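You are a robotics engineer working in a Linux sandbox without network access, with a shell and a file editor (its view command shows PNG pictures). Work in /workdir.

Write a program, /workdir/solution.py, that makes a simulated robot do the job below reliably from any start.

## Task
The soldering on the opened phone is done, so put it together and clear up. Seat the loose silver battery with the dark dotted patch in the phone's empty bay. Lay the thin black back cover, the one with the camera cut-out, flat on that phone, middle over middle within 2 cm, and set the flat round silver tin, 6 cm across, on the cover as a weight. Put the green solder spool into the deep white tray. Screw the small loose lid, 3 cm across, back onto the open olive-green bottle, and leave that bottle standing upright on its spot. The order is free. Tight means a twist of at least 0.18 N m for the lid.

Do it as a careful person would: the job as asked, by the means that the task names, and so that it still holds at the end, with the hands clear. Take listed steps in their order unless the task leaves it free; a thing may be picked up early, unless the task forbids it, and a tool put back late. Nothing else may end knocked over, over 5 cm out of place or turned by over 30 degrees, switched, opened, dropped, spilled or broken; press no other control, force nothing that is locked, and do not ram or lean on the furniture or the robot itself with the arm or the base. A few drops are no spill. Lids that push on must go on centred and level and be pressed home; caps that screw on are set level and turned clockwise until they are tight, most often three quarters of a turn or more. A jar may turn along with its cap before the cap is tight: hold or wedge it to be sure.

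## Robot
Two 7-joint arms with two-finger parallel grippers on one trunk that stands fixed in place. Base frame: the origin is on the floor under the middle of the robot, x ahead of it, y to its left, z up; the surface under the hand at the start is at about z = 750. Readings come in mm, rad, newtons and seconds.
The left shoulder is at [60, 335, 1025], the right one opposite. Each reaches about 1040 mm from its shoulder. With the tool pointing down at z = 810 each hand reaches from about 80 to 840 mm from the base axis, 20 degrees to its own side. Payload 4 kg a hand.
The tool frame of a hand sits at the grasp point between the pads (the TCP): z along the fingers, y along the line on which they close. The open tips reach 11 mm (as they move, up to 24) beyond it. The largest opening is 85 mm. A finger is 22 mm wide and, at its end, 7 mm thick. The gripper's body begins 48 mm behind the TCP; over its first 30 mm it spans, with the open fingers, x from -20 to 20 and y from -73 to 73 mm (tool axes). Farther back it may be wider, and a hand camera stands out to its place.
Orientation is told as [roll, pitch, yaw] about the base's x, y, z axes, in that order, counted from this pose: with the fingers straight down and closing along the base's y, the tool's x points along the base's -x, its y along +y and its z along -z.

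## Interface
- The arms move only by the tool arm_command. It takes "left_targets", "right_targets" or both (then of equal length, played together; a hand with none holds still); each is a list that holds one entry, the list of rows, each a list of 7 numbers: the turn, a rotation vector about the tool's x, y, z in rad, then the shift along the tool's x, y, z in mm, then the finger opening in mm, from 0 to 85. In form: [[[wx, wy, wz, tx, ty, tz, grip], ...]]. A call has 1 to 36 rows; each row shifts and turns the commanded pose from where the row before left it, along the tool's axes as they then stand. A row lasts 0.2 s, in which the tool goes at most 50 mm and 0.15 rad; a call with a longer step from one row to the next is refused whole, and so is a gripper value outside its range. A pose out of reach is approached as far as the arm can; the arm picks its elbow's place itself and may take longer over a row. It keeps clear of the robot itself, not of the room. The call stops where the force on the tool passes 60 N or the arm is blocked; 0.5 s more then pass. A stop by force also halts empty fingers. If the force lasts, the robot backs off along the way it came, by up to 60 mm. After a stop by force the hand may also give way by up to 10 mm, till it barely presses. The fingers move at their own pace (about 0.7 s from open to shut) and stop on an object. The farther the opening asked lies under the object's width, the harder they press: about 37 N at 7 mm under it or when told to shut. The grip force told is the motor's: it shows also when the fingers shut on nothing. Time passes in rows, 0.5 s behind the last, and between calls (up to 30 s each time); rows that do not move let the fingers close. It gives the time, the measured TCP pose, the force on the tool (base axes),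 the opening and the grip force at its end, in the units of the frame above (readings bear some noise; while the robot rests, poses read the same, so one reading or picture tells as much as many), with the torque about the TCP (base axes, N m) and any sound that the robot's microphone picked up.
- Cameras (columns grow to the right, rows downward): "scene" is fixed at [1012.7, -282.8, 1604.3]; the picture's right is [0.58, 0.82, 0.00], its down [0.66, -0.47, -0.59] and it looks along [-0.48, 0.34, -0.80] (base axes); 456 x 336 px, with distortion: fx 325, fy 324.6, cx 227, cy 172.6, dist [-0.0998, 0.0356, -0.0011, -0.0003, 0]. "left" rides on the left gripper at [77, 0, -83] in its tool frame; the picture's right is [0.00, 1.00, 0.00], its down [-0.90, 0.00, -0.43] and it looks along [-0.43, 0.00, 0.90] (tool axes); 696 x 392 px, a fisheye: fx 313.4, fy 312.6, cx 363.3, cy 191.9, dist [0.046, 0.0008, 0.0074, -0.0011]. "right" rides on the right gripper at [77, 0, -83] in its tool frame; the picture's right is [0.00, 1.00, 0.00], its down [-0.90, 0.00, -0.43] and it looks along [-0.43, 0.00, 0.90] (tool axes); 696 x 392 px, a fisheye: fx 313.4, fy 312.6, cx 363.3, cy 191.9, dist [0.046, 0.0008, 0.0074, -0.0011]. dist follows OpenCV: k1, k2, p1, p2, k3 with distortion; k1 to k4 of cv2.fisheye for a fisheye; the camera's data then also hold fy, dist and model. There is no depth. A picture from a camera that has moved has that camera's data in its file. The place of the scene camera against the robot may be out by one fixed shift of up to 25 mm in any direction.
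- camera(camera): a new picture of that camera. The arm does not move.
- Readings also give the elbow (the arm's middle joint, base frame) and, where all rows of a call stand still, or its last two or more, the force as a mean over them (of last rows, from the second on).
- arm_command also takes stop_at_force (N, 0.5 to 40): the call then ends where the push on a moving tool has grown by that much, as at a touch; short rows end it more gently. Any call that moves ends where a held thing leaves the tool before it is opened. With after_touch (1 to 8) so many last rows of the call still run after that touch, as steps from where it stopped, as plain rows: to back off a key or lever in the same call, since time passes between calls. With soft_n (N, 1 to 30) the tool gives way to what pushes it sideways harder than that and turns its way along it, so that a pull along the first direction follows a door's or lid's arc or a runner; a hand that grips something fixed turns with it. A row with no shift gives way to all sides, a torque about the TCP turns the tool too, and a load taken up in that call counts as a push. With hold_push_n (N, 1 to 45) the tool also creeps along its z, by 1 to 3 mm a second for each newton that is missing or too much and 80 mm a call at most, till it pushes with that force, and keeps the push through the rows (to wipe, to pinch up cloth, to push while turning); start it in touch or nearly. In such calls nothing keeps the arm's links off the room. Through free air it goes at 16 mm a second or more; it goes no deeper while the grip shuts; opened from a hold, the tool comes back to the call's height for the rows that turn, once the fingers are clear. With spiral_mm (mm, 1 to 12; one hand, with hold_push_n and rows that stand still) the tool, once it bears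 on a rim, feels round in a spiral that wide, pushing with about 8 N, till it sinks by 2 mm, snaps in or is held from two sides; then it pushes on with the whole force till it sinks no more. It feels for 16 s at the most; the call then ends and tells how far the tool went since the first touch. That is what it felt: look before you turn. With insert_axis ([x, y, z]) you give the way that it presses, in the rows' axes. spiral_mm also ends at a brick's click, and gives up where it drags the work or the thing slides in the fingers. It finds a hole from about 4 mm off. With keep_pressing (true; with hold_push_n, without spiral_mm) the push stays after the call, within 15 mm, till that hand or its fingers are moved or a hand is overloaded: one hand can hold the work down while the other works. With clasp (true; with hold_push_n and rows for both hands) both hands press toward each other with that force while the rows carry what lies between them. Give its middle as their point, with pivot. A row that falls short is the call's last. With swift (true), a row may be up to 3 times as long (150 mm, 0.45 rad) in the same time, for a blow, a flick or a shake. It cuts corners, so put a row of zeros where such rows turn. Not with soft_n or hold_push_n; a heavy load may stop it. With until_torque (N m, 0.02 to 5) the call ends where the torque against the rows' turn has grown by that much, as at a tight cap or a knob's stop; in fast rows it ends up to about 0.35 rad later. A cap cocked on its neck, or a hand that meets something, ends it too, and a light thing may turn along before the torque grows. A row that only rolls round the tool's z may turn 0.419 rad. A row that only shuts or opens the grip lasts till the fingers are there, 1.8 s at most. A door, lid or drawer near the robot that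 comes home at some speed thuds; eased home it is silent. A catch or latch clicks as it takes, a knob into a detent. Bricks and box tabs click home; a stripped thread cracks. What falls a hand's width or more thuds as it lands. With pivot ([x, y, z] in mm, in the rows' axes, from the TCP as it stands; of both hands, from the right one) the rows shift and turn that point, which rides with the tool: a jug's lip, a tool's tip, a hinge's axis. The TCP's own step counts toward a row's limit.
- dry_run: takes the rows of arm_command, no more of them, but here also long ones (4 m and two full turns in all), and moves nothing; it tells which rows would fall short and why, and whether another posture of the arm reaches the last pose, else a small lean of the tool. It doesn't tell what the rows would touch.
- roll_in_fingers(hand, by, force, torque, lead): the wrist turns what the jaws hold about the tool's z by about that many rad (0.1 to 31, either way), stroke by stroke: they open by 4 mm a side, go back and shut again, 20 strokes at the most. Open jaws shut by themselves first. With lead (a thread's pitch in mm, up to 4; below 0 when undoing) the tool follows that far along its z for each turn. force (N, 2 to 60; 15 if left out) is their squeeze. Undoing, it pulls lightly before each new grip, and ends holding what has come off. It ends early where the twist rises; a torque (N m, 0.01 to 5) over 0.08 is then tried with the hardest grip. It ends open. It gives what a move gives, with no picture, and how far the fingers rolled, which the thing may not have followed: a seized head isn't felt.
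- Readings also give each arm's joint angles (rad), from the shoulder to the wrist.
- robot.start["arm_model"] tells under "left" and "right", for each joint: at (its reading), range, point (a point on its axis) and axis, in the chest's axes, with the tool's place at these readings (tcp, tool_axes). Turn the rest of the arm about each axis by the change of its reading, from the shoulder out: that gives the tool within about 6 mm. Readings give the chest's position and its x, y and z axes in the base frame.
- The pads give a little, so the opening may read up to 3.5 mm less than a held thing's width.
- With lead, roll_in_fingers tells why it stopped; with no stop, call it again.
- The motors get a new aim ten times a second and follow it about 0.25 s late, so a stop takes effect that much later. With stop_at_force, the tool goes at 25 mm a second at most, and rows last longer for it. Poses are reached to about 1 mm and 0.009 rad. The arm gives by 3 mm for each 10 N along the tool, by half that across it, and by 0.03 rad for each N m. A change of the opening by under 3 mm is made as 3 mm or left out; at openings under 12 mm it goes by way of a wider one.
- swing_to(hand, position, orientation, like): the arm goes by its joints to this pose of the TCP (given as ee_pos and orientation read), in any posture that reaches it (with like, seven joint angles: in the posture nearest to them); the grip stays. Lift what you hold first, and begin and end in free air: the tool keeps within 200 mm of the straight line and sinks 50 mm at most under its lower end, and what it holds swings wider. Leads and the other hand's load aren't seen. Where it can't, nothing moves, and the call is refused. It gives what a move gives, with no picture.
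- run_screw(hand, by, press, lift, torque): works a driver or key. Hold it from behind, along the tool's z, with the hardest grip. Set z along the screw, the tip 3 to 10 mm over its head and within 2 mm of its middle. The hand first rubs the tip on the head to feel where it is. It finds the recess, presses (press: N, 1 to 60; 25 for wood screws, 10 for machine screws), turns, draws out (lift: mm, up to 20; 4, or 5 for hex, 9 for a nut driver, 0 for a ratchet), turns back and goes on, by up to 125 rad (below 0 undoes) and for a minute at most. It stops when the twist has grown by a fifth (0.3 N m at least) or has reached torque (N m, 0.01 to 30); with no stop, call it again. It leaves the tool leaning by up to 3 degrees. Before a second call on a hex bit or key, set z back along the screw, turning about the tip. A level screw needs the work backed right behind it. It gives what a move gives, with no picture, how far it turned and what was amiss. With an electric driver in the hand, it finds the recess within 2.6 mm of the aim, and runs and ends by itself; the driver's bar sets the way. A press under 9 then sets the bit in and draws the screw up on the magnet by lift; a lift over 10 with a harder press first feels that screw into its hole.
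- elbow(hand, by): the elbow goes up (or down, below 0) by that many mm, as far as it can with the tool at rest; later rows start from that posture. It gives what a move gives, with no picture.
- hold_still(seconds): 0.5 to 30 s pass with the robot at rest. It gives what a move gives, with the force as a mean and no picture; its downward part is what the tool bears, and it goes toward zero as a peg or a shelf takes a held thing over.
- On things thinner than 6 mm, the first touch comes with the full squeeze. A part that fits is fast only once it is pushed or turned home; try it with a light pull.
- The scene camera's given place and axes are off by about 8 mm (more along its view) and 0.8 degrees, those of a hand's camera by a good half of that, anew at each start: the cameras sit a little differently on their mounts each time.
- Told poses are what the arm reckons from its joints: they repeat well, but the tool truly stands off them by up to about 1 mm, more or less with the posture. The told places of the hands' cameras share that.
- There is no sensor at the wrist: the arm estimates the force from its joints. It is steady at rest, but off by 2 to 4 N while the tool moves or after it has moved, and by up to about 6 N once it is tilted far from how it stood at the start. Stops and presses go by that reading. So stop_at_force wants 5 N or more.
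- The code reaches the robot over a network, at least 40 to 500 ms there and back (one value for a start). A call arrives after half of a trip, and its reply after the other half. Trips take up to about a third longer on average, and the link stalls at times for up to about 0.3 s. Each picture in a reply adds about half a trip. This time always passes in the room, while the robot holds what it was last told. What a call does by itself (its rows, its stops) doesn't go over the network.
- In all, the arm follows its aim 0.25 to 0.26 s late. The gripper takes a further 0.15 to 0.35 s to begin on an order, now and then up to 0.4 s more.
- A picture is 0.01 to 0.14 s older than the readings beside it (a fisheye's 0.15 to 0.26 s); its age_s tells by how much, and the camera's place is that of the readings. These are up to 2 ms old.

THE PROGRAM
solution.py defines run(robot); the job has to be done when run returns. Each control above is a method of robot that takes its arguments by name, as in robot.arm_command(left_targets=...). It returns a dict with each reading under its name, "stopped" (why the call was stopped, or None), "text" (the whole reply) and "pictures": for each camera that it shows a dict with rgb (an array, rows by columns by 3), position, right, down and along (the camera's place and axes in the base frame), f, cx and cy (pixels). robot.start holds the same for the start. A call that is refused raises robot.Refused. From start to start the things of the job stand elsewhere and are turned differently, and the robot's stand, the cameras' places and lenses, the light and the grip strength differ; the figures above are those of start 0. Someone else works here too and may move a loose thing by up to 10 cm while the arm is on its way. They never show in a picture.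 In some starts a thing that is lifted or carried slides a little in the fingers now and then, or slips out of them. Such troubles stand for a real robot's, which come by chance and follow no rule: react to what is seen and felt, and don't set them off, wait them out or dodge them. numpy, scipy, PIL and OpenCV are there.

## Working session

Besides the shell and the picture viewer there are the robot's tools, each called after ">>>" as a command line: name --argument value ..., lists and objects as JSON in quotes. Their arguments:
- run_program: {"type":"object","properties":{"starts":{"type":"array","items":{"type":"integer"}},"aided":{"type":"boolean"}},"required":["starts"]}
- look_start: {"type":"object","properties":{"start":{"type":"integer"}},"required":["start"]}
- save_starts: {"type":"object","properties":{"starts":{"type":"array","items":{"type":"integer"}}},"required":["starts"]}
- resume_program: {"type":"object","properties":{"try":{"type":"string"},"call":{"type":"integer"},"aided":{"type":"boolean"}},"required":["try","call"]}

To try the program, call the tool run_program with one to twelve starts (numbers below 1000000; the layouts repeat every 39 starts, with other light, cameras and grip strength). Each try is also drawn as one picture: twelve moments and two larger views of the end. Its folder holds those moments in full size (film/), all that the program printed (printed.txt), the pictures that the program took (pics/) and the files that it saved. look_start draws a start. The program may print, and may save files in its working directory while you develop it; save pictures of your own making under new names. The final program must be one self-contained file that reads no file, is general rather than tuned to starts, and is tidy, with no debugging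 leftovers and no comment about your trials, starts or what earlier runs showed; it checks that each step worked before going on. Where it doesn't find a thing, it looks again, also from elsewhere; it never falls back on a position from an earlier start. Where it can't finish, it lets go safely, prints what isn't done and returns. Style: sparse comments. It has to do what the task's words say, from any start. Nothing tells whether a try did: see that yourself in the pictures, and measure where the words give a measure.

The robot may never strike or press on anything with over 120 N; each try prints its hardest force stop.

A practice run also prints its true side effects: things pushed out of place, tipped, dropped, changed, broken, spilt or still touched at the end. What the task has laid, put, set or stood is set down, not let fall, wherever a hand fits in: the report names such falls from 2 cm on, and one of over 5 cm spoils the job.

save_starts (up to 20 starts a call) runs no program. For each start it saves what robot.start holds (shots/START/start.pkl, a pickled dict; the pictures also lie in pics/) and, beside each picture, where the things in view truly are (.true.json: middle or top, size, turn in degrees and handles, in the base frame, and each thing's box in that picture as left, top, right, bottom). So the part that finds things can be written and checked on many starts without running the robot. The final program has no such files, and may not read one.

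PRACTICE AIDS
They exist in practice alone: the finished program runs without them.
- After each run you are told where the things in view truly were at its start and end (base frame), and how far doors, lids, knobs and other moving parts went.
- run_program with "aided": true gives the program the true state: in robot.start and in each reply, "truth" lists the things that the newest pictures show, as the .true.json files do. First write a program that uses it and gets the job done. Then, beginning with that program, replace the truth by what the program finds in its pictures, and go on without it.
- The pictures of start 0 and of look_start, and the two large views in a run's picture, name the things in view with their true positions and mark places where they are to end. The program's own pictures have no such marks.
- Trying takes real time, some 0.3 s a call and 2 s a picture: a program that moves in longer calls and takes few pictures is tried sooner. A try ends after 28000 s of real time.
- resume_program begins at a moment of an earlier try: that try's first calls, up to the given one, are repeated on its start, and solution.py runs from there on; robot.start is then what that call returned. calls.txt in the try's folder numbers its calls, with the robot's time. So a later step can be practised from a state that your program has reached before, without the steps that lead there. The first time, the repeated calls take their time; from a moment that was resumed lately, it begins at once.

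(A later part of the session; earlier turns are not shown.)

>>> run_program --starts '[23,25,26,28,30,31]' --aided true

```text
start 23: the program ran to its end; ended at 394 s after 179 calls; force stops 0; side effects: none; picture: runs/030_start23/film.png
truly, at the start (base frame, mm): phone battery middle [565.0, 251.0, 754.0], turned -6.0 degrees; phone battery bay top [374.0, -5.0, 755.0], turned -90.0 degrees; back cover middle [500.0, 103.0, 765.0], turned -85.0 degrees; opened phone middle [374.0, 13.0, 756.0], turned -90.0 degrees; alcohol pad tin middle [848.0, 361.0, 757.0], turned 69.0 degrees; solder spool middle [336.0, 277.0, 765.0], turned 17.0 degrees; white tray top [738.0, -87.0, 753.0], turned -64.0 degrees; flux bottle middle [854.0, 138.0, 791.0], turned 12.0 degrees; lamp head middle [421.0, -230.0, 1115.0], turned to -0.0 degrees (shut 0.0, open 50.0); mouse wheel middle [404.0, 376.0, 777.0], turned to -0.0 degrees (shut 0.0, open 360.0); secondary mouse button middle [405.0, 359.0, 771.0], turned to -0.0 degrees (shut 0.0, open 2.0); primary mouse button middle [406.0, 393.0, 771.0], turned to -0.0 degrees (shut 0.0, open 2.0); computer mouse middle [376.0, 376.0, 771.0], turned -91.0 degrees; job sheet middle [464.0, 390.0, 752.0], its own corners [[405.0, 455.0, 750.0], [385.0, 352.0, 752.0], [522.0, 324.0, 752.0], [543.0, 427.0, 752.0]], 100% lying open; mouse pad middle [456.0, 315.0, 751.0], turned -90.0 degrees; gooseneck lamp middle [461.0, -281.0, 947.0], turned -90.0 degrees
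truly, at the end (base frame, mm): phone battery bay top [374.0, -5.0, 755.0], turned -90.0 degrees; back cover middle [372.0, 12.0, 762.0], turned -90.0 degrees; opened phone middle [374.0, 13.0, 756.0], turned -90.0 degrees; alcohol pad tin middle [848.0, 361.0, 757.0], turned 69.0 degrees; solder spool middle [336.0, 277.0, 765.0], turned 17.0 degrees; white tray top [738.0, -87.0, 753.0], turned -64.0 degrees; flux bottle middle [854.0, 138.0, 791.0], turned 12.0 degrees; job sheet middle [464.0, 390.0, 752.0], its own corners [[405.0, 455.0, 750.0], [385.0, 352.0, 752.0], [522.0, 324.0, 752.0], [543.0, 427.0, 752.0]], 100% lying open; mouse pad middle [456.0, 315.0, 751.0], turned -90.0 degrees; heating plate switch middle [595.0, 520.0, 773.0], slid to -0.0 (shut 0.0, open 8.0); cleaning sponge middle [750.0, 250.0, 761.0]; toothbrush middle [755.0, 390.0, 758.0], turned -86.0 degrees; mouse wheel middle [404.0, 376.0, 777.0], turned to -0.0 degrees (shut 0.0, open 360.0); secondary mouse button middle [405.0, 359.0, 771.0], turned to -0.0 degrees (shut 0.0, open 2.0); primary mouse button middle [406.0, 393.0, 771.0], turned to -0.0 degrees (shut 0.0, open 2.0); heat dial middle [588.0, 570.0, 777.0], turned to 0.0 degrees (shut 0.0, open 180.0)
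truly, parts that move: lamp head turns from 0 (shut) to 50 (open) degrees: -0 at the start, -0 to -0 on the way, -0 at the end; mouse wheel turns from 0 (shut) to 360 (open) degrees: -0 at the start, -0 to -0 on the way, -0 at the end; secondary mouse button turns from 0 (shut) to 2 (open) degrees: -0 at the start, -0 to -0 on the way, -0 at the end; primary mouse button turns from 0 (shut) to 2 (open) degrees: -0 at the start, -0 to -0 on the way, -0 at the end; heating plate switch slides from 0 (shut) to 8 (open) mm: -0 at the start, -0 to -0 on the way, -0 at the end; holder jaw slides from 0 (shut) to 35 (open) mm: -0 at the start, -0 to -0 on the way, -0 at the end; tweezers leg turns from 0 (shut) to 4 (open) degrees: -0 at the start, -0 to -0 on the way, -0 at the end; focus knob turns from -150 (shut) to 150 (open) degrees: -0.7 at the start, -0.7 to -0.7 on the way, -0.7 at the end
staged drop battery 0.47 [501.0, 163.0, 769.0] -35.0 tilt 4
seat_battery: staged
staged drop battery 0.89 [465.0, 115.0, 768.0] -49.0 tilt 3
seat_battery: staged
staged drop cover 0.38 [481.0, 92.0, 765.0] -84.0 tilt 0
lay_cover: staged
staged drop cover 0.49 [447.0, 67.0, 765.0] -85.0 tilt 0
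lay_cover: staged
[]
t 394.3

start 25: the program ran to its end; ended at 332 s after 181 calls; force stops 0; side effects: none; picture: runs/030_start25/film.png
truly, at the start (base frame, mm): phone battery middle [650.0, 230.0, 754.0], turned -90.0 degrees; phone battery bay top [474.0, -55.0, 755.0], turned -90.0 degrees; back cover middle [600.0, 53.0, 765.0], turned -85.0 degrees; opened phone middle [474.0, -37.0, 756.0], turned -90.0 degrees; alcohol pad tin middle [960.0, 291.0, 757.0], turned -167.0 degrees; solder spool middle [537.0, 208.0, 765.0], turned 150.0 degrees; white tray top [807.0, -164.0, 753.0], turned 80.0 degrees; flux bottle middle [762.0, 195.0, 791.0], turned 51.0 degrees; lamp head middle [521.0, -280.0, 1115.0], turned to -0.0 degrees (shut 0.0, open 50.0); gooseneck lamp middle [561.0, -331.0, 947.0], turned -90.0 degrees; precision screwdriver middle [509.0, -183.0, 762.0], turned 15.0 degrees; mouse wheel middle [504.0, 326.0, 777.0], turned to -0.0 degrees (shut 0.0, open 360.0); tweezers middle [520.0, -178.0, 755.0], turned -130.0 degrees; secondary mouse button middle [505.0, 309.0, 771.0], turned to -0.0 degrees (shut 0.0, open 2.0); tweezers leg middle [528.0, -175.0, 755.0], turned to -0.0 degrees (shut 0.0, open 4.0); primary mouse button middle [506.0, 343.0, 771.0], turned to -0.0 degrees (shut 0.0, open 2.0)
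truly, at the end (base frame, mm): phone battery bay top [474.0, -54.0, 755.0], turned -90.0 degrees; back cover middle [473.0, -35.0, 762.0], turned -89.0 degrees; opened phone middle [474.0, -35.0, 756.0], turned -90.0 degrees; alcohol pad tin middle [960.0, 291.0, 757.0], turned -167.0 degrees; solder spool middle [537.0, 208.0, 765.0], turned 150.0 degrees; white tray top [807.0, -164.0, 753.0], turned 80.0 degrees; flux bottle middle [762.0, 195.0, 791.0], turned 51.0 degrees; mouse wheel middle [504.0, 326.0, 777.0], turned to -0.0 degrees (shut 0.0, open 360.0); primary mouse button middle [506.0, 343.0, 771.0], turned to -0.0 degrees (shut 0.0, open 2.0); secondary mouse button middle [505.0, 309.0, 771.0], turned to -0.0 degrees (shut 0.0, open 2.0); job sheet middle [564.0, 340.0, 752.0], its own corners [[505.0, 405.0, 750.0], [485.0, 302.0, 752.0], [622.0, 274.0, 752.0], [643.0, 377.0, 752.0]], 100% lying open; lamp head middle [521.0, -280.0, 1115.0], turned to -0.0 degrees (shut 0.0, open 50.0); mouse pad middle [556.0, 265.0, 751.0], turned -90.0 degrees; computer mouse middle [476.0, 326.0, 771.0], turned -91.0 degrees; heating plate switch middle [695.0, 470.0, 773.0], slid to -0.0 (shut 0.0, open 8.0); heat dial middle [688.0, 520.0, 777.0], turned to 0.0 degrees (shut 0.0, open 180.0)
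truly, parts that move: lamp head turns from 0 (shut) to 50 (open) degrees: -0 at the start, -0 to -0 on the way, -0 at the end; mouse wheel turns from 0 (shut) to 360 (open) degrees: -0 at the start, -0 to -0 on the way, -0 at the end; secondary mouse button turns from 0 (shut) to 2 (open) degrees: -0 at the start, -0 to -0 on the way, -0 at the end; tweezers leg turns from 0 (shut) to 4 (open) degrees: -0 at the start, -0 to -0 on the way, -0 at the end; primary mouse button turns from 0 (shut) to 2 (open) degrees: -0 at the start, -0 to -0 on the way, -0 at the end; holder jaw slides from 0 (shut) to 35 (open) mm: -0 at the start, -0 to -0 on the way, -0 at the end; heating plate switch slides from 0 (shut) to 8 (open) mm: -0 at the start, -0 to -0 on the way, -0 at the end; board corner screw turns from 0 (shut) to 1080 (open) degrees: 0 at the start, 0 to 0 on the way, 0 at the end
staged drop battery 0.43 [590.0, 137.0, 767.0] -91.0 tilt 11
seat_battery: staged
staged drop battery 0.79 [515.0, 16.0, 765.0] -90.0 tilt 6
seat_battery: staged
staged drop cover 0.66 [543.0, 13.0, 765.0] -88.0 tilt 0
lay_cover: staged
staged drop cover 0.57 [511.0, -10.0, 764.0] -89.0 tilt 5
lay_cover: staged
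[]
t 332.3

start 26: the program ran to its end; ended at 727 s after 421 calls; force stops 0; side effects: none; picture: runs/030_start26/film.png
truly, at the start (base frame, mm): phone battery middle [600.0, 280.0, 754.0], turned -90.0 degrees; phone battery bay top [424.0, -5.0, 755.0], turned -90.0 degrees; back cover middle [550.0, 103.0, 765.0], turned -85.0 degrees; opened phone middle [424.0, 13.0, 756.0], turned -90.0 degrees; alcohol pad tin middle [708.0, 339.0, 757.0], turned 60.0 degrees; solder spool middle [393.0, 268.0, 765.0], turned 105.0 degrees; white tray top [729.0, -133.0, 753.0], turned -90.0 degrees; flux bottle middle [745.0, 26.0, 791.0], turned 60.0 degrees; lamp head middle [471.0, -230.0, 1115.0], turned to -0.0 degrees (shut 0.0, open 50.0); crumpled tissue middle [554.0, -72.0, 763.0]; gooseneck lamp middle [511.0, -281.0, 947.0], turned -90.0 degrees; white glue tube middle [603.0, -118.0, 763.0], turned -150.0 degrees; cap of the black glue tube middle [636.0, -59.0, 770.0], turned 26.0 degrees; opening pick middle [501.0, -54.0, 753.0], turned -123.0 degrees; silicone repair mat middle [507.0, -27.0, 753.0], turned -90.0 degrees; fan rotor middle [543.0, -208.0, 782.0], turned to 0.0 degrees (shut 0.0, open 360.0)
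truly, at the end (base frame, mm): phone battery bay top [424.0, -6.0, 755.0], turned -90.0 degrees; back cover middle [424.0, 13.0, 762.0], turned -89.0 degrees; opened phone middle [424.0, 13.0, 756.0], turned -90.0 degrees; alcohol pad tin middle [708.0, 339.0, 757.0], turned 60.0 degrees; solder spool middle [393.0, 268.0, 765.0], turned 105.0 degrees; white tray top [729.0, -133.0, 753.0], turned -90.0 degrees; flux bottle middle [745.0, 26.0, 791.0], turned 60.0 degrees; board holder middle [615.0, 124.0, 764.0], turned -90.0 degrees; desolder wick reel middle [644.0, 105.0, 766.0], turned -78.0 degrees; holder jaw middle [615.0, 83.0, 767.0], slid to -0.0 (shut 0.0, open 35.0); lid middle [749.0, 319.0, 755.0], turned -7.0 degrees; cleaning sponge middle [800.0, 250.0, 761.0]; sim card middle [619.0, 46.0, 753.0], turned -98.0 degrees; phone case middle [511.0, 106.0, 758.0], turned -85.0 degrees; sim card holder middle [497.0, 115.0, 755.0], turned -84.0 degrees; mouse pad middle [506.0, 315.0, 751.0], turned -90.0 degrees
truly, parts that move: lamp head turns from 0 (shut) to 50 (open) degrees: -0 at the start, -0 to -0 on the way, -0 at the end; fan rotor turns from 0 (shut) to 360 (open) degrees: 0 at the start, 0 to 0 on the way, 0 at the end; holder jaw slides from 0 (shut) to 35 (open) mm: -0 at the start, -0 to -0 on the way, -0 at the end; mouse wheel turns from 0 (shut) to 360 (open) degrees: -0 at the start, -0 to -0 on the way, -0 at the end; secondary mouse button turns from 0 (shut) to 2 (open) degrees: -0 at the start, -0 to -0 on the way, -0 at the end; primary mouse button turns from 0 (shut) to 2 (open) degrees: -0 at the start, -0 to -0 on the way, -0 at the end; tweezers leg turns from 0 (shut) to 4 (open) degrees: -0 at the start, -0 to -0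 on the way, -0 at the end; board corner screw turns from 0 (shut) to 1080 (open) degrees: 0 at the start, 0 to 0 on the way, 0 at the end
staged drop battery 0.37 [560.0, 219.0, 762.0] -94.0 tilt 10
seat_battery: staged
staged drop battery 0.87 [472.0, 71.0, 765.0] -91.0 tilt 6
seat_battery: staged
staged drop cover 0.55 [510.0, 75.0, 765.0] -86.0 tilt 0
lay_cover: staged
staged drop cover 0.57 [497.0, 64.0, 765.0] -88.0 tilt 0
lay_cover: staged
[]
turn_lid_over: it found no way there; nothing moved
turn_lid_over: the lid was not found
turn_lid_over: the lid was not found
turn_lid_over: the fingers did not get round the lid
turn_lid_over: the lid could not be made out from close by
turn_lid_over: the lid could not be made out from close by
turn_lid_over: the lid could not be made out from close by
turn_lid_over: the lid could not be made out from close by
t 726.8

start 28: the program ran to its end; ended at 1173 s after 655 calls; force stops 0; side effects: none; picture: runs/030_start28/film.png
truly, at the start (base frame, mm): phone battery middle [600.0, 218.0, 754.0], turned 93.0 degrees; phone battery bay top [424.0, -55.0, 755.0], turned -90.0 degrees; back cover middle [550.0, 53.0, 765.0], turned -85.0 degrees; opened phone middle [424.0, -37.0, 756.0], turned -90.0 degrees; alcohol pad tin middle [699.0, 284.0, 757.0], turned 9.0 degrees; solder spool middle [496.0, 245.0, 765.0], turned -85.0 degrees; white tray top [729.0, -183.0, 753.0], turned -90.0 degrees; flux bottle middle [768.0, 27.0, 791.0], turned 152.0 degrees; lamp head middle [471.0, -280.0, 1115.0], turned to -0.0 degrees (shut 0.0, open 50.0); gooseneck lamp middle [511.0, -331.0, 947.0], turned -90.0 degrees; precision screwdriver middle [459.0, -183.0, 762.0], turned 15.0 degrees;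 tweezers middle [470.0, -178.0, 755.0], turned -130.0 degrees; tweezers leg middle [478.0, -175.0, 755.0], turned to -0.0 degrees (shut 0.0, open 4.0); opening pick middle [501.0, -104.0, 753.0], turned -123.0 degrees; crumpled tissue middle [554.0, -122.0, 763.0]; silicone repair mat middle [507.0, -77.0, 753.0], turned -90.0 degrees
truly, at the end (base frame, mm): phone battery bay top [424.0, -55.0, 755.0], turned -90.0 degrees; back cover middle [424.0, -37.0, 762.0], turned -89.0 degrees; opened phone middle [424.0, -37.0, 756.0], turned -90.0 degrees; alcohol pad tin middle [699.0, 284.0, 757.0], turned 9.0 degrees; solder spool middle [496.0, 245.0, 765.0], turned -85.0 degrees; white tray top [729.0, -183.0, 753.0], turned -90.0 degrees; flux bottle middle [768.0, 27.0, 791.0], turned 152.0 degrees; phone case middle [511.0, 56.0, 758.0], turned -85.0 degrees; sim card holder middle [498.0, 65.0, 755.0], turned -85.0 degrees; holder jaw middle [615.0, 33.0, 767.0], slid to -0.0 (shut 0.0, open 35.0); board holder middle [615.0, 74.0, 764.0], turned -90.0 degrees; desolder wick reel middle [642.0, 50.0, 766.0], turned -80.0 degrees; sim card middle [618.0, -4.0, 753.0], turned -98.0 degrees; connector bracket middle [437.0, 192.0, 753.0], turned 25.0 degrees; rosin pot middle [629.0, -32.0, 758.0], turned -90.0 degrees; connector bracket middle [433.0, 204.0, 753.0], turned -140.0 degrees
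truly, parts that move: lamp head turns from 0 (shut) to 50 (open) degrees: -0 at the start, -0 to -0 on the way, -0 at the end; tweezers leg turns from 0 (shut) to 4 (open) degrees: -0 at the start, -0 to -0 on the way, -0 at the end; mouse wheel turns from 0 (shut) to 360 (open) degrees: -0 at the start, -0 to -0 on the way, -0 at the end; secondary mouse button turns from 0 (shut) to 2 (open) degrees: -0 at the start, -0 to -0 on the way, -0 at the end; primary mouse button turns from 0 (shut) to 2 (open) degrees: -0 at the start, -0 to -0 on the way, -0 at the end; holder jaw slides from 0 (shut) to 35 (open) mm: -0 at the start, -0 to -0 on the way, -0 at the end; heating plate switch slides from 0 (shut) to 8 (open) mm: -0 at the start, -0 to -0 on the way, -0 at the end; speaker plate screw turns from 0 (shut) to 1080 (open) degrees: 0 at the start, 0 to 0 on the way, 0 at the end
seat_battery: the left arm did not get there (stopped in row 3 (left hand): the held thing left the tool; the commanded pose is now the measured one)
staged drop battery 0.63 [551.0, 142.0, 766.0] 40.0 tilt 12
seat_battery: staged
staged drop cover 0.44 [533.0, 46.0, 765.0] -85.0 tilt 0
lay_cover: staged
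staged drop cover 0.53 [494.0, 19.0, 765.0] -88.0 tilt 0
lay_cover: staged
[]
turn_lid_over: the right hand did not get hold of the lid
turn_lid_over: the right hand did not get hold of the lid
turn_lid_over: it found no way there; nothing moved
turn_lid_over: the lid could not be made out from close by
turn_lid_over: the lid could not be made out from close by
turn_lid_over: the lid could not be made out from close by
turn_lid_over: the lid could not be made out from close by
turn_lid_over: the lid could not be made out from close by
t 1172.4

start 30: the program ran to its end; ended at 585 s after 277 calls; force stops 0; side effects: none; picture: runs/030_start30/film.png
truly, at the start (base frame, mm): phone battery middle [624.0, 252.0, 754.0], turned 88.0 degrees; phone battery bay top [424.0, -5.0, 755.0], turned -90.0 degrees; back cover middle [550.0, 103.0, 765.0], turned -85.0 degrees; opened phone middle [424.0, 13.0, 756.0], turned -90.0 degrees; alcohol pad tin middle [870.0, 278.0, 757.0], turned -102.0 degrees; solder spool middle [489.0, 289.0, 765.0], turned -120.0 degrees; white tray top [763.0, -54.0, 753.0], turned -86.0 degrees; flux bottle middle [733.0, 266.0, 791.0], turned -58.0 degrees; lamp head middle [471.0, -230.0, 1115.0], turned to -0.0 degrees (shut 0.0, open 50.0); primary mouse button middle [456.0, 393.0, 771.0], turned to -0.0 degrees (shut 0.0, open 2.0); secondary mouse button middle [455.0, 359.0, 771.0], turned to -0.0 degrees (shut 0.0, open 2.0); computer mouse middle [426.0, 376.0, 771.0], turned -91.0 degrees; job sheet middle [514.0, 390.0, 752.0], its own corners [[455.0, 455.0, 750.0], [435.0, 352.0, 752.0], [572.0, 324.0, 752.0], [593.0, 427.0, 752.0]], 100% lying open; precision screwdriver middle [459.0, -133.0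, 762.0], turned 15.0 degrees; mouse pad middle [506.0, 315.0, 751.0], turned -90.0 degrees; tweezers middle [470.0, -128.0, 755.0], turned -130.0 degrees
truly, at the end (base frame, mm): phone battery bay top [425.0, -5.0, 755.0], turned -90.0 degrees; back cover middle [424.0, 15.0, 762.0], turned -90.0 degrees; opened phone middle [425.0, 13.0, 756.0], turned -90.0 degrees; alcohol pad tin middle [870.0, 278.0, 757.0], turned -102.0 degrees; solder spool middle [489.0, 289.0, 765.0], turned -120.0 degrees; white tray top [763.0, -54.0, 753.0], turned -86.0 degrees; flux bottle middle [733.0, 266.0, 791.0], turned -58.0 degrees; job sheet middle [514.0, 390.0, 752.0], its own corners [[455.0, 455.0, 750.0], [435.0, 352.0, 752.0], [572.0, 324.0, 752.0], [593.0, 427.0, 752.0]], 100% lying open; mouse pad middle [506.0, 315.0, 751.0], turned -90.0 degrees; mouse wheel middle [454.0, 376.0, 777.0], turned to -0.0 degrees (shut 0.0, open 360.0); secondary mouse button middle [455.0, 359.0, 771.0], turned to -0.0 degrees (shut 0.0, open 2.0); primary mouse button middle [456.0, 393.0, 771.0], turned to -0.0 degrees (shut 0.0, open 2.0); lamp head middle [471.0, -230.0, 1115.0], turned to -0.0 degrees (shut 0.0, open 50.0); heating plate switch middle [645.0, 520.0, 773.0], slid to -0.0 (shut 0.0, open 8.0); computer mouse middle [426.0, 376.0, 771.0], turned -91.0 degrees; connector bracket middle [433.0, 254.0, 753.0], turned -140.0 degrees
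truly, parts that move: lamp head turns from 0 (shut) to 50 (open) degrees: -0 at the start, -0 to -0 on the way, -0 at the end; primary mouse button turns from 0 (shut) to 2 (open) degrees: -0 at the start, -0 to -0 on the way, -0 at the end; secondary mouse button turns from 0 (shut) to 2 (open) degrees: -0 at the start, -0 to -0 on the way, -0 at the end; heating plate switch slides from 0 (shut) to 8 (open) mm: -0 at the start, -0 to -0 on the way, -0 at the end; mouse wheel turns from 0 (shut) to 360 (open) degrees: -0 at the start, -0 to -0 on the way, -0 at the end; tweezers leg turns from 0 (shut) to 4 (open) degrees: -0 at the start, -0 to -0 on the way, -0 at the end; holder jaw slides from 0 (shut) to 35 (open) mm: -0 at the start, -0 to -0 on the way, -0 at the end; screwdriver swivel cap turns from 0 (shut) to 360 (open) degrees: -7.6 at the start, -7.6 to -7.5 on the way, -7.5 at the end
staged drop battery 0.36 [560.0, 172.0, 770.0] 32.0 tilt 3
seat_battery: staged
staged drop battery 0.78 [460.0, 42.0, 764.0] -57.0 tilt 4
seat_battery: staged
staged drop cover 0.58 [499.0, 69.0, 765.0] -87.0 tilt 0
lay_cover: staged
staged drop cover 0.7 [465.0, 48.0, 764.0] -92.0 tilt 5
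lay_cover: staged
lay_cover: the fingers did not get round the cover
[]
turn_lid_over: the right hand did not get hold of the lid
turn_lid_over: the right hand did not get hold of the lid
t 584.4

start 31: the program ran to its end; ended at 1168 s after 778 calls; force stops 0; side effects: none; picture: runs/030_start31/film.png
truly, at the start (base frame, mm): phone battery middle [572.0, 162.0, 754.0], turned 99.0 degrees; phone battery bay top [374.0, -105.0, 755.0], turned -90.0 degrees; back cover middle [500.0, 4.0, 765.0], turned -85.0 degrees; opened phone middle [374.0, -86.0, 756.0], turned -90.0 degrees; alcohol pad tin middle [824.0, 31.0, 757.0], turned 138.0 degrees; solder spool middle [435.0, 179.0, 765.0], turned 146.0 degrees; white tray top [738.0, -219.0, 753.0], turned -98.0 degrees; flux bottle middle [688.0, 178.0, 791.0], turned -121.0 degrees; lamp head middle [421.0, -330.0, 1115.0], turned to -0.0 degrees (shut 0.0, open 50.0); mouse wheel middle [403.0, 276.0, 777.0], turned to -0.0 degrees (shut 0.0, open 360.0); secondary mouse button middle [405.0, 259.0, 771.0], turned to -0.0 degrees (shut 0.0, open 2.0); primary mouse button middle [406.0, 293.0, 771.0], turned to -0.0 degrees (shut 0.0, open 2.0); mouse pad middle [455.0, 215.0, 751.0], turned -90.0 degrees; job sheet middle [464.0, 290.0, 752.0], its own corners [[405.0, 355.0, 750.0], [384.0, 253.0, 752.0], [522.0, 225.0, 752.0], [543.0, 327.0, 752.0]], 100% lying open; computer mouse middle [375.0, 277.0, 771.0], turned -91.0 degrees; connector bracket middle [383.0, 154.0, 753.0], turned -140.0 degrees
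truly, at the end (base frame, mm): phone battery bay top [371.0, -106.0, 755.0], turned -89.0 degrees; back cover middle [371.0, -88.0, 762.0], turned -87.0 degrees; opened phone middle [371.0, -88.0, 756.0], turned -89.0 degrees; alcohol pad tin middle [824.0, 31.0, 757.0], turned 138.0 degrees; solder spool middle [435.0, 179.0, 765.0], turned 146.0 degrees; white tray top [738.0, -219.0, 753.0], turned -98.0 degrees; flux bottle middle [688.0, 178.0, 791.0], turned -121.0 degrees; board holder middle [565.0, 24.0, 764.0], turned -90.0 degrees; desolder wick reel middle [592.0, 0.0, 766.0], turned -80.0 degrees; holder jaw middle [565.0, -17.0, 767.0], slid to -0.0 (shut 0.0, open 35.0); phone case middle [462.0, 6.0, 758.0], turned -84.0 degrees; sim card holder middle [449.0, 15.0, 755.0], turned -84.0 degrees; sim card middle [569.0, -54.0, 753.0], turned -98.0 degrees; mouse pad middle [456.0, 215.0, 751.0], turned -90.0 degrees; connector bracket middle [386.0, 142.0, 753.0], turned 25.0 degrees; connector bracket middle [383.0, 154.0, 753.0], turned -140.0 degrees
truly, parts that move: lamp head turns from 0 (shut) to 50 (open) degrees: -0 at the start, -0 to -0 on the way, -0 at the end; mouse wheel turns from 0 (shut) to 360 (open) degrees: -0 at the start, -0 to -0 on the way, -0 at the end; secondary mouse button turns from 0 (shut) to 2 (open) degrees: -0 at the start, -0 to -0 on the way, -0 at the end; primary mouse button turns from 0 (shut) to 2 (open) degrees: -0 at the start, -0 to -0 on the way, -0 at the end; heating plate switch slides from 0 (shut) to 8 (open) mm: -0 at the start, -0 to -0 on the way, -0 at the end; holder jaw slides from 0 (shut) to 35 (open) mm: -0 at the start, -0 to -0 on the way, -0 at the end; heat dial turns from 0 (shut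) to 180 (open) degrees: 0 at the start, 0 to 0 on the way, 0 at the end; tweezers leg turns from 0 (shut) to 4 (open) degrees: -0 at the start, -0 to -0 on the way, -0 at the end
staged drop battery 0.43 [504.0, 62.0, 769.0] 30.0 tilt 4
seat_battery: staged
staged drop battery 0.75 [413.0, -55.0, 765.0] -52.0 tilt 4
seat_battery: staged
staged drop cover 0.61 [456.0, -24.0, 765.0] -87.0 tilt 0
lay_cover: staged
staged drop cover 0.61 [430.0, -45.0, 765.0] -88.0 tilt 0
lay_cover: staged
[]
turn_lid_over: it found no way there; nothing moved
turn_lid_over: the lid could not be made out from close by
turn_lid_over: the lid could not be made out from close by
turn_lid_over: the lid could not be made out from close by
turn_lid_over: the lid could not be made out from close by
turn_lid_over: the lid could not be made out from close by
turn_lid_over: the lid could not be made out from close by
turn_lid_over: the lid could not be made out from close by
t 1168.3
```

```bash
cd /workdir; for s in 26 28 30 31; do echo "--- $s"; awk '/===== turn_lid_over/{f=1} f' runs/030_start$s/trace.txt | grep -v "  pic\|fly<\|SET" | head -$([ $s = 30 ] && echo 30 || echo 24) | cut -c1-180; done
```

```text
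--- 26
===== turn_lid_over
     LOC lid 1 0.98 [410.5 150.8] 0.0 z762.5  err [0.5 0.8] 0.0 ztrue [752.0, 763.0] tilt 0 
161 t294 l go<pick<turn_lid_over [410.7, 150.4, 813.9] F [1.2, -0.1, 1.5] g 48.3 q    
162 t298 l touch<pick<turn_lid_over [411.1, 150.3, 773.6] F [0.6, -0.6, 3.1] g 48.3 q  stopped in row 16 (left hand): the force on the tool changed by as muc  
163 t299 l go<pick<turn_lid_over [410.4, 151.6, 778.5] F [1.8, -0.5, 1.0] g 48.3 q    
164 t300 l set_grip<grip<pick [410.2, 151.4, 778.2] F [1.0, -1.1, 1.9] g 31.7 q    
165 t302 l go<turn_lid_over<_real_run [409.6, 151.8, 895.0] F [0.9, -1.3, 1.2] g 31.7 q    
166 t306 l go<turn_lid_over<_real_run [599.8, 219.8, 1149.8] F [3.2, 0.8, 2.1] g 31.4 q    
167 t308 r set_grip<turn_lid_over<_real_run [730.1, -190.1, 1240.2] F [-3.0, -0.2, -0.1] g 48.3 q    
168 t314 r swing<turn_lid_over<_real_run [599.8, 129.9, 1149.5] F [-2.8, 1.4, -2.2] g 48.3 q [0.2, 0.8, -0.1, 1.4, 1.4, -1.3, -0.2]   
169 t316 r go<turn_lid_over<_real_run [599.8, 178.3, 1149.7] F [-2.7, 0.4, -1.2] g 48.3 q    
170 t318 r set_grip<turn_lid_over<_real_run [600.2, 178.0, 1150.3] F [-1.6, 0.5, 1.0] g 31.4 q    
171 t319 l set_grip<turn_lid_over<_real_run [599.5, 220.3, 1150.1] F [2.4, 2.7, 2.7] g 48.3 q    
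172 t321 l go<turn_lid_over<_real_run [599.8, 340.3, 1150.2] F [1.4, 0.9, 1.9] g 48.3 q    
173 t323 r set_grip<turn_lid_over<_real_run [599.8, 178.3, 1150.0] F [-3.9, 0.4, -1.8] g 48.3 q     SOUND thud
174 t325 r go<turn_lid_over<_real_run [600.3, 27.7, 1150.1] F [-2.9, 1.2, -2.2] g 48.3 q    
175 t331 r swing<park_right<turn_lid_over [730.1, -189.6, 1240.0] F [-2.1, -0.1, -0.8] g 48.3 q [0.2, 0.2, -0.0, 1.5, 0.0, 0.3, 0.0]   
!!!!! let_go it found no way there; nothing moved
176 t333 l set_grip<let_go<let_go [599.8, 339.9, 1150.4] F [1.8, 0.6, 0.9] g 58.2 q    
     LOC lid 1 0.00 [413.5 153.5] 0.0 z762.5  err [-335.5 -165.5] 0.0 ztrue [750.0, 761.0] tilt 180 LOW
     LOC lid 2 0.34 [376.9 216.4] 0.0 z761.5  err [-372.1 -102.6] 0.0 ztrue [750.0, 761.0] tilt 180 LOW
     LOC lid 2 0.53 [582.8 170.8] 0.0 z769.5  err [-166.2 -148.2] 0.0 ztrue [750.0, 761.0] tilt 180 LOW
     LOC lid 2 0.57 [579.6 171.3] 0.0 z777.5  err [-169.4 -147.7] 0.0 ztrue [750.0, 761.0] tilt 180 LOW
     LOC lid 6 0.88 [750.5 319.5] 0.0 z761.5  err [1.5 0.5] 0.0 ztrue [750.0, 761.0] tilt 180 LOW
--- 28
===== turn_lid_over
     LOC lid 1 0.99 [408.9  99.8] 0.0 z762.5  err [-1.1 -0.2] 0.0 ztrue [752.0, 763.0] tilt 0 
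163 t308 l go<pick<turn_lid_over [408.6, 100.1, 813.9] F [-0.7, 0.2, 1.5] g 48.1 q    
164 t312 l touch<pick<turn_lid_over [408.9, 100.0, 775.2] F [-0.4, -1.1, 2.9] g 48.1 q  stopped in row 16 (left hand): the force on the tool changed by as muc  
165 t313 l go<pick<turn_lid_over [408.2, 100.1, 779.1] F [0.3, -0.5, 0.2] g 48.1 q    
166 t315 l set_grip<grip<pick [409.2, 99.9, 779.3] F [-0.5, -0.4, 1.3] g 31.1 q    
167 t317 l go<turn_lid_over<_real_run [409.0, 101.0, 894.8] F [-0.2, 0.9, 0.0] g 31.1 q    
168 t321 l go<turn_lid_over<_real_run [602.2, 225.7, 1146.9] F [-0.7, 2.0, 0.2] g 31.1 q    
169 t323 r set_grip<turn_lid_over<_real_run [730.1, -189.9, 1239.8] F [0.9, 0.8, 0.3] g 48.4 q    
170 t328 r swing<turn_lid_over<_real_run [599.9, 130.5, 1150.2] F [-1.3, 0.1, -0.3] g 48.4 q [0.2, 0.8, -0.1, 1.4, 1.4, -1.3, -0.2]   
171 t331 r go<turn_lid_over<_real_run [599.9, 177.2, 1149.2] F [-0.7, -1.7, -1.5] g 48.4 q    
172 t333 r set_grip<turn_lid_over<_real_run [599.7, 176.8, 1149.9] F [-0.8, -1.7, -1.4] g 0.0 q    
173 t335 r set_grip<turn_lid_over<_real_run [599.8, 176.8, 1149.9] F [-0.8, -1.7, -1.4] g 47.5 q    
174 t337 r go<turn_lid_over<_real_run [599.6, 26.5, 1151.0] F [-1.9, 0.5, -1.5] g 47.5 q    
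175 t343 r swing<park_right<turn_lid_over [730.1, -190.6, 1240.2] F [2.0, 1.0, 1.2] g 47.5 q [0.2, 0.2, -0.1, 1.5, 0.0, 0.3, -0.0]   
!!!!! let_go the right hand did not get hold of the lid
176 t349 l go<carry<carry [600.8, 226.5, 824.9] F [-0.7, 1.7, -0.5] g 31.1 q    
177 t353 l go<carry<carry [408.6, 100.7, 825.9] F [-2.3, 0.7, -0.1] g 31.1 q    
178 t354 l go<set_down<let_go [408.7, 100.7, 809.5] F [-1.2, 1.8, -0.2] g 31.1 q    
179 t358 l touch<set_down<let_go [408.7, 100.3, 777.4] F [-0.7, -0.4, 2.9] g 31.1 q  stopped in row 14 (left hand): the force on the tool changed by as muc  
180 t359 l set_grip<set_down<let_go [408.7, 100.4, 777.4] F [-0.5, -0.3, 2.3] g 40.0 q    
181 t360 l go<draw_back<set_down [408.1, 100.7, 847.8] F [-1.6, 0.2, -0.3] g 40.0 q    
182 t362 l go<draw_back<set_down [408.3, 100.7, 847.4] F [-0.9, 0.4, 0.0] g 48.1 q    
     LOC lid 1 0.99 [407.4 100.4] 0.0 z760.6  err [-1.6  0.4] 0.0 ztrue [752.0, 763.0] tilt 0 
--- 30
===== turn_lid_over
     LOC lid 1 0.98 [408.8 149.7] 0.0 z762.5  err [-1.2 -0.3] 0.0 ztrue [752.0, 763.0] tilt 0 
208 t400 l go<pick<turn_lid_over [408.3, 149.8, 813.3] F [-1.7, -0.1, 1.6] g 48.1 q    
209 t404 l touch<pick<turn_lid_over [408.6, 149.5, 773.5] F [-0.4, 1.1, 2.4] g 48.1 q  stopped in row 14 (left hand): the force on the tool changed by as muc  
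210 t405 l go<pick<turn_lid_over [408.6, 149.8, 777.7] F [-0.7, 1.1, -0.3] g 48.1 q    
211 t407 l set_grip<grip<pick [408.6, 149.9, 777.8] F [-0.7, 0.9, -0.3] g 31.1 q    
212 t409 l go<turn_lid_over<_real_run [408.9, 150.8, 895.4] F [-1.2, -0.6, -1.0] g 31.1 q    
213 t413 l go<turn_lid_over<_real_run [601.2, 222.1, 1148.9] F [5.2, 0.7, -1.7] g 31.1 q    
214 t414 r set_grip<turn_lid_over<_real_run [730.0, -189.8, 1240.0] F [-3.7, 1.1, 1.6] g 48.5 q    
215 t420 r swing<turn_lid_over<_real_run [600.4, 129.8, 1150.0] F [-2.6, 2.2, -0.5] g 48.5 q [0.2, 0.8, -0.1, 1.4, 1.5, -1.3, -0.2]   
216 t423 r go<turn_lid_over<_real_run [599.6, 178.0, 1149.9] F [-2.4, 0.7, 1.4] g 48.5 q    
217 t425 r set_grip<turn_lid_over<_real_run [599.6, 176.5, 1149.4] F [-2.5, -0.2, 1.0] g 0.0 q    
218 t427 r set_grip<turn_lid_over<_real_run [599.5, 178.5, 1150.0] F [-0.1, 1.2, -0.2] g 48.1 q    
219 t429 r go<turn_lid_over<_real_run [599.9, 27.9, 1150.0] F [-0.9, 2.5, -1.0] g 48.1 q    
220 t435 r swing<park_right<turn_lid_over [729.9, -189.9, 1240.4] F [-3.0, 1.7, 2.6] g 48.1 q [0.2, 0.2, -0.0, 1.5, 0.0, 0.3, -0.0]   
!!!!! let_go the right hand did not get hold of the lid
221 t440 l go<carry<carry [601.6, 220.9, 823.1] F [4.4, -0.8, -2.3] g 31.1 q    
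222 t445 l go<carry<carry [409.1, 149.7, 823.4] F [-0.2, 0.5, 0.8] g 31.1 q    
223 t446 l go<set_down<let_go [408.8, 150.2, 807.4] F [-0.4, 0.4, 2.2] g 31.1 q    
224 t449 l touch<set_down<let_go [409.1, 149.8, 777.1] F [-1.3, 0.1, 2.8] g 31.1 q  stopped in row 15 (left hand): the force on the tool changed by as muc  
225 t451 l set_grip<set_down<let_go [408.8, 149.6, 776.2] F [-1.5, -0.8, 1.6] g 40.0 q    
226 t452 l go<draw_back<set_down [408.8, 149.7, 846.0] F [-0.1, -0.3, -0.9] g 40.0 q    
227 t454 l go<draw_back<set_down [408.7, 149.7, 845.7] F [-0.1, -0.7, -0.9] g 48.1 q    
     LOC lid 1 0.98 [407.5 149.9] 0.0 z761.8  err [-1.5  0.9] 0.0 ztrue [752.0, 763.0] tilt 0 
232 t461 l go<pick<turn_lid_over [406.7, 150.0, 811.8] F [-1.9, -0.3, 1.4] g 48.1 q    
233 t465 l touch<pick<turn_lid_over [407.0, 149.7, 773.5] F [-0.6, 0.1, 0.6] g 48.1 q  stopped in row 15 (left hand): the force on the tool changed by as muc  
234 t466 l go<pick<turn_lid_over [408.0, 150.9, 777.8] F [-0.4, 0.1, -0.8] g 48.1 q    
235 t467 l set_grip<grip<pick [408.0, 150.8, 777.5] F [-0.3, 0.3, -0.3] g 31.1 q    
236 t469 l go<turn_lid_over<_real_run [408.6, 151.8, 895.4] F [-1.4, 0.4, 0.3] g 31.1 q    
237 t473 l go<turn_lid_over<_real_run [599.9, 223.0, 1149.8] F [3.0, -1.7, -2.0] g 31.1 q    
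--- 31
===== turn_lid_over
     LOC lid 1 0.98 [357.9  49.9] 0.0 z762.5  err [-2.1 -0.1] 0.0 ztrue [752.0, 763.0] tilt 0 
161 t287 l go<pick<turn_lid_over [358.0, 50.7, 813.3] F [1.2, 0.7, 0.4] g 48.4 q    
162 t291 l touch<pick<turn_lid_over [358.3, 50.1, 775.4] F [-1.1, -0.3, 1.2] g 48.4 q  stopped in row 14 (left hand): the force on the tool changed by as muc  
163 t292 l go<pick<turn_lid_over [357.8, 50.5, 780.1] F [0.1, 0.1, -1.4] g 48.4 q    
164 t293 l set_grip<grip<pick [357.8, 50.1, 780.1] F [0.6, 0.4, -0.2] g 31.6 q    
165 t295 l go<turn_lid_over<_real_run [358.3, 49.5, 895.1] F [0.3, 0.7, -0.6] g 31.6 q    
166 t299 l go<turn_lid_over<_real_run [602.2, 221.3, 1149.2] F [0.0, 2.6, -2.1] g 31.6 q    
167 t300 r set_grip<turn_lid_over<_real_run [730.0, -189.9, 1240.2] F [0.7, -3.7, -0.2] g 48.0 q    
168 t306 r swing<turn_lid_over<_real_run [599.2, 130.4, 1150.8] F [0.1, -0.9, 1.3] g 48.0 q [0.2, 0.8, -0.1, 1.4, 1.5, -1.3, -0.2]   
169 t308 r go<turn_lid_over<_real_run [600.4, 178.6, 1149.2] F [-1.8, 0.5, -0.2] g 48.0 q    
170 t310 r set_grip<turn_lid_over<_real_run [601.1, 177.9, 1150.2] F [0.5, 0.1, 1.8] g 31.2 q    
171 t311 l set_grip<turn_lid_over<_real_run [602.1, 222.1, 1149.4] F [0.7, 1.3, -0.9] g 48.4 q    
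172 t313 l go<turn_lid_over<_real_run [602.0, 341.1, 1149.7] F [2.4, 2.0, -1.3] g 48.4 q    
173 t314 r set_grip<turn_lid_over<_real_run [600.6, 177.8, 1149.6] F [-0.7, 0.6, -0.4] g 48.0 q     SOUND thud
174 t316 r go<turn_lid_over<_real_run [600.0, 28.1, 1149.7] F [-1.1, 0.5, 0.2] g 48.0 q    
175 t322 r swing<park_right<turn_lid_over [729.5, -190.1, 1239.6] F [1.0, -2.7, 1.1] g 48.0 q [0.2, 0.2, -0.0, 1.5, -0.0, 0.3, 0.0]   
!!!!! let_go it found no way there; nothing moved
176 t324 l set_grip<let_go<let_go [602.3, 341.0, 1149.7] F [2.5, 2.2, -1.4] g 58.4 q    
     LOC lid 1 0.00 [348.9  51.7] 0.0 z762.5  err [-292.1 -314.3] 0.0 ztrue [750.0, 761.0] tilt 0 LOW
     LOC lid 2 0.41 [268.3  19.8] 0.0 z761.5  err [-372.7 -346.2] 0.0 ztrue [750.0, 761.0] tilt 0 LOW
     LOC lid 2 0.30 [348.2 -31.8] 0.0 z769.5  err [-292.8 -397.8] 0.0 ztrue [750.0, 761.0] tilt 0 LOW
     LOC lid 2 0.52 [530.6  68.7] 0.0 z777.5  err [-110.4 -297.3] 0.0 ztrue [750.0, 761.0] tilt 0 LOW
     LOC lid 6 0.99 [345.7 -34. ] 0.0 z761.5  err [-295.3 -400. ] 0.0 ztrue [750.0, 761.0] tilt 0 
```

```bash
cd /workdir; cat ds.py; for s in 26 28 31; do echo "--- $s"; awk '/===== turn_lid_over/{f=1} f' runs/030_start$s/trace.txt | grep "LOC lid 1\|!!!!\|SET" | awk '$1!="SET" || $4>0.8' | cut -c1-130 | uniq | awk '{k=$1" "int($5/8); if(k!=p)print; p=k}' | head -24; done
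```

```text
import pickle,glob,os,sys,time
import numpy as np,cv2
from lib import sheet
_src=''.join(open('/workdir/src/'+f).read() for f in ('a_head.py','b_view.py','c_find.py') if os.path.exists('/workdir/src/'+f))
exec(compile(_src,'parts','exec'))
def shots(f):
    out=[];rd={};T={}
    for n,k,r in pickle.load(open(f,'rb')):
        rd={**rd,**{a:b for a,b in r.items() if a.startswith(('left_','right_'))}}
        for t in r.get('truth',[]):
            if t['name']=='lid' and t['centre'][0]>900: continue
            if t['name']=='white tray' and 'top' not in t: t={**t,'top':t['centre']}
            T={**T,t['name']:t}
        if n=='camera' and k['camera']=='left': out.append((r['pictures']['left'],rd,T))
    return [(p,r,{**T,**t}) for p,r,t in out]
RUNS=[f for f in sorted(glob.glob('/workdir/runs/01[56]*/log.pkl')) if '015_start9' not in f and 'start17' not in f]
def mount_of(f,S):
    c=f[:-7]+'mount2.npy'
    if not os.path.exists(c): np.save(c,calibrate([View(p,r['left_finger_gap']) for p,r,T in S]))
    return np.load(c)
def ctr(t): return np.array(t.get('top',t.get('centre')),float)
def u8(a): return np.clip(a,0,255).astype(np.uint8)

def views(f):
    S=shots(f); m=mount_of(f,S); w=np.median(np.concatenate([p['rgb'][20:120,250:450].reshape(-1,3) for p,r,T in S[3:5]]),0)
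    return [(View(p,r['left_finger_gap'],m,w),T) for p,r,T in S]
--- 26
     LOC lid 1 0.98 [410.5 150.8] 0.0 z762.5  err [0.5 0.8] 0.0 ztrue [752.0, 763.0] tilt 0 
!!!!! let_go it found no way there; nothing moved
     LOC lid 1 0.00 [413.5 153.5] 0.0 z762.5  err [-335.5 -165.5] 0.0 ztrue [750.0, 761.0] tilt 180 LOW
     SET lid 6 0.84 [749.4 318.1] 0.0 z761.6  err [ 0.4 -0.9] 0.0 ztrue [750.0, 761.0] tilt 180 LOW
!!!!! let_go the lid was not found
     SET lid 6 0.82 [751.3 318.2] 0.0 z762.7  err [ 2.3 -0.8] 0.0 ztrue [750.0, 761.0] tilt 180 LOW
!!!!! let_go the lid was not found
     SET lid 6 0.82 [751.4 318.6] 0.0 z762.3  err [ 2.4 -0.4] 0.0 ztrue [750.0, 761.0] tilt 180 LOW
     LOC lid 1 0.87 [645.6 104.1] 0.0 z769.6  err [-103.4 -214.9] 0.0 ztrue [750.0, 761.0] tilt 180 LOW
     SET lid 2 0.87 [646.5 109. ] 0.0 z770.2  err [-102.5 -210. ] 0.0 ztrue [750.0, 761.0] tilt 180 LOW
!!!!! let_go the fingers did not get round the lid
     LOC lid 1 0.58 [645.7 107.4] 0.0 z770.2  err [-103.3 -211.6] 0.0 ztrue [750.0, 761.0] tilt 180 LOW
     SET lid 2 0.87 [646.4 109.2] 0.0 z770.3  err [-102.6 -209.8] 0.0 ztrue [750.0, 761.0] tilt 180 LOW
     LOC lid 1 0.59 [645.6 107.2] 0.0 z770.3  err [-103.4 -211.8] 0.0 ztrue [750.0, 761.0] tilt 180 LOW
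     SET lid 2 0.88 [646.6 109. ] 0.0 z769.8  err [-102.4 -210. ] 0.0 ztrue [750.0, 761.0] tilt 180 LOW
     LOC lid 1 0.55 [646.  107.4] 0.0 z769.8  err [-103.  -211.6] 0.0 ztrue [750.0, 761.0] tilt 180 LOW
     SET lid 2 0.88 [646.5 109.2] 0.0 z769.9  err [-102.5 -209.8] 0.0 ztrue [750.0, 761.0] tilt 180 LOW
!!!!! let_go the lid could not be made out from close by
     LOC lid 1 0.60 [645.7 107. ] 0.0 z769.9  err [-103.3 -212. ] 0.0 ztrue [750.0, 761.0] tilt 180 LOW
     SET lid 2 0.87 [646.9 109.1] 0.0 z769.8  err [-102.1 -209.9] 0.0 ztrue [750.0, 761.0] tilt 180 LOW
     LOC lid 1 0.58 [645.9 107.3] 0.0 z769.8  err [-103.1 -211.7] 0.0 ztrue [750.0, 761.0] tilt 180 LOW
     SET lid 2 0.88 [646.6 109.2] 0.0 z769.5  err [-102.4 -209.8] 0.0 ztrue [750.0, 761.0] tilt 180 LOW
     LOC lid 1 0.58 [645.8 107.2] 0.0 z769.5  err [-103.2 -211.8] 0.0 ztrue [750.0, 761.0] tilt 180 LOW
     SET lid 2 0.88 [646.5 109. ] 0.0 z770.3  err [-102.5 -210. ] 0.0 ztrue [750.0, 761.0] tilt 180 LOW
--- 28
     LOC lid 1 0.99 [408.9  99.8] 0.0 z762.5  err [-1.1 -0.2] 0.0 ztrue [752.0, 763.0] tilt 0 
!!!!! let_go the right hand did not get hold of the lid
     LOC lid 1 0.99 [407.4 100.4] 0.0 z760.6  err [-1.6  0.4] 0.0 ztrue [752.0, 763.0] tilt 0 
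!!!!! let_go the right hand did not get hold of the lid
     LOC lid 1 0.99 [408.3  99.6] 0.0 z760.3  err [-1.7  0.6] 0.0 ztrue [752.0, 763.0] tilt 0 
!!!!! let_go it found no way there; nothing moved
     LOC lid 1 0.00 [412.4 105.5] 0.0 z762.5  err [-188.6  -97.5] 0.0 ztrue [1132.0, 1167.0] tilt 89 LOW
     SET lid 6 0.93 [400.8  18.5] 0.0 z758.9  err [-370.2 -376.5] 0.0 ztrue [750.0, 761.0] tilt 0 
     LOC lid 1 0.41 [400.4  18.3] 0.0 z759.2  err [-370.6 -376.7] 0.0 ztrue [750.0, 761.0] tilt 0 LOW
     SET lid 6 0.93 [400.7  18.3] 0.0 z759.1  err [-370.3 -376.7] 0.0 ztrue [750.0, 761.0] tilt 0 
     LOC lid 1 0.36 [400.6  18.4] 0.0 z759.1  err [-370.4 -376.6] 0.0 ztrue [750.0, 761.0] tilt 0 LOW
     SET lid 6 0.92 [400.7  18.4] 0.0 z758.6  err [-370.3 -376.6] 0.0 ztrue [750.0, 761.0] tilt 0 
!!!!! let_go the lid could not be made out from close by
     LOC lid 1 0.36 [402.   16.7] 0.0 z765.1  err [-369.  -378.3] 0.0 ztrue [750.0, 761.0] tilt 0 LOW
     SET lid 6 0.93 [400.3  18.4] 0.0 z757.8  err [-370.7 -376.6] 0.0 ztrue [750.0, 761.0] tilt 0 
     LOC lid 1 0.42 [399.2  19.2] 0.0 z757.2  err [-371.8 -375.8] 0.0 ztrue [750.0, 761.0] tilt 0 LOW
     SET lid 6 0.93 [402.4  17.7] 0.0 z762.2  err [-368.6 -377.3] 0.0 ztrue [750.0, 761.0] tilt 0 
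     LOC lid 1 0.27 [401.3  17.2] 0.0 z762.2  err [-369.7 -377.8] 0.0 ztrue [750.0, 761.0] tilt 0 LOW
     SET lid 6 0.94 [399.7  18.5] 0.0 z756.9  err [-371.3 -376.5] 0.0 ztrue [750.0, 761.0] tilt 0 
!!!!! let_go the lid could not be made out from close by
     LOC lid 1 0.44 [399.7  19.2] 0.0 z757.9  err [-371.3 -375.8] 0.0 ztrue [750.0, 761.0] tilt 0 LOW
     SET lid 6 0.91 [401.   18.4] 0.0 z759.7  err [-370.  -376.6] 0.0 ztrue [750.0, 761.0] tilt 0 
     LOC lid 1 0.42 [400.5  18.1] 0.0 z759.7  err [-370.5 -376.9] 0.0 ztrue [750.0, 761.0] tilt 0 LOW
     SET lid 6 0.92 [399.9  18.4] 0.0 z756.8  err [-371.1 -376.6] 0.0 ztrue [750.0, 761.0] tilt 0 
--- 31
     LOC lid 1 0.98 [357.9  49.9] 0.0 z762.5  err [-2.1 -0.1] 0.0 ztrue [752.0, 763.0] tilt 0 
!!!!! let_go it found no way there; nothing moved
     LOC lid 1 0.00 [348.9  51.7] 0.0 z762.5  err [-292.1 -314.3] 0.0 ztrue [750.0, 761.0] tilt 0 LOW
     SET lid 6 0.99 [335.9 -33.2] 0.0 z746.6  err [-305.1 -399.2] 0.0 ztrue [750.0, 761.0] tilt 0 
     LOC lid 1 0.37 [340.7 -30.3] 0.0 z745.6  err [-300.3 -396.3] 0.0 ztrue [750.0, 761.0] tilt 0 LOW
     SET lid 6 0.99 [336.5 -33.1] 0.0 z747.8  err [-304.5 -399.1] 0.0 ztrue [750.0, 761.0] tilt 0 
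     LOC lid 1 0.58 [341.8 -29.2] 0.0 z747.3  err [-299.2 -395.2] 0.0 ztrue [750.0, 761.0] tilt 0 LOW
     SET lid 6 0.99 [335.2 -33.4] 0.0 z744.7  err [-305.8 -399.4] 0.0 ztrue [750.0, 761.0] tilt 0 
!!!!! let_go the lid could not be made out from close by
     LOC lid 1 0.36 [340.1 -30.1] 0.0 z744.7  err [-300.9 -396.1] 0.0 ztrue [750.0, 761.0] tilt 0 LOW
     SET lid 6 0.99 [335.8 -33.5] 0.0 z746.4  err [-305.2 -399.5] 0.0 ztrue [750.0, 761.0] tilt 0 
     LOC lid 1 0.44 [341.8 -29.3] 0.0 z746.5  err [-299.2 -395.3] 0.0 ztrue [750.0, 761.0] tilt 0 LOW
     SET lid 6 0.99 [335.7 -33.6] 0.0 z746.1  err [-305.3 -399.6] 0.0 ztrue [750.0, 761.0] tilt 0 
     LOC lid 1 0.45 [341.9 -29.1] 0.0 z746.4  err [-299.1 -395.1] 0.0 ztrue [750.0, 761.0] tilt 0 LOW
     SET lid 6 0.99 [335.5 -33.2] 0.0 z745.7  err [-305.5 -399.2] 0.0 ztrue [750.0, 761.0] tilt 0 
!!!!! let_go the lid could not be made out from close by
     LOC lid 1 0.36 [340.7 -30.7] 0.0 z745.9  err [-300.3 -396.7] 0.0 ztrue [750.0, 761.0] tilt 0 LOW
     SET lid 6 0.99 [334.8 -33.6] 0.0 z745.0  err [-306.2 -399.6] 0.0 ztrue [750.0, 761.0] tilt 0 
     LOC lid 1 0.54 [341.4 -28.9] 0.0 z745.0  err [-299.6 -394.9] 0.0 ztrue [750.0, 761.0] tilt 0 LOW
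     SET lid 6 0.99 [336.1 -33.7] 0.0 z746.8  err [-304.9 -399.7] 0.0 ztrue [750.0, 761.0] tilt 0 
     LOC lid 1 0.25 [340.6 -30.6] 0.0 z746.2  err [-300.4 -396.6] 0.0 ztrue [750.0, 761.0] tilt 0 LOW
     SET lid 6 0.99 [335.7 -33.4] 0.0 z746.1  err [-305.3 -399.4] 0.0 ztrue [750.0, 761.0] tilt 0 
!!!!! let_go the lid could not be made out from close by
     LOC lid 1 0.42 [341.  -29.9] 0.0 z746.1  err [-300.  -395.9] 0.0 ztrue [750.0, 761.0] tilt 0 LOW
```

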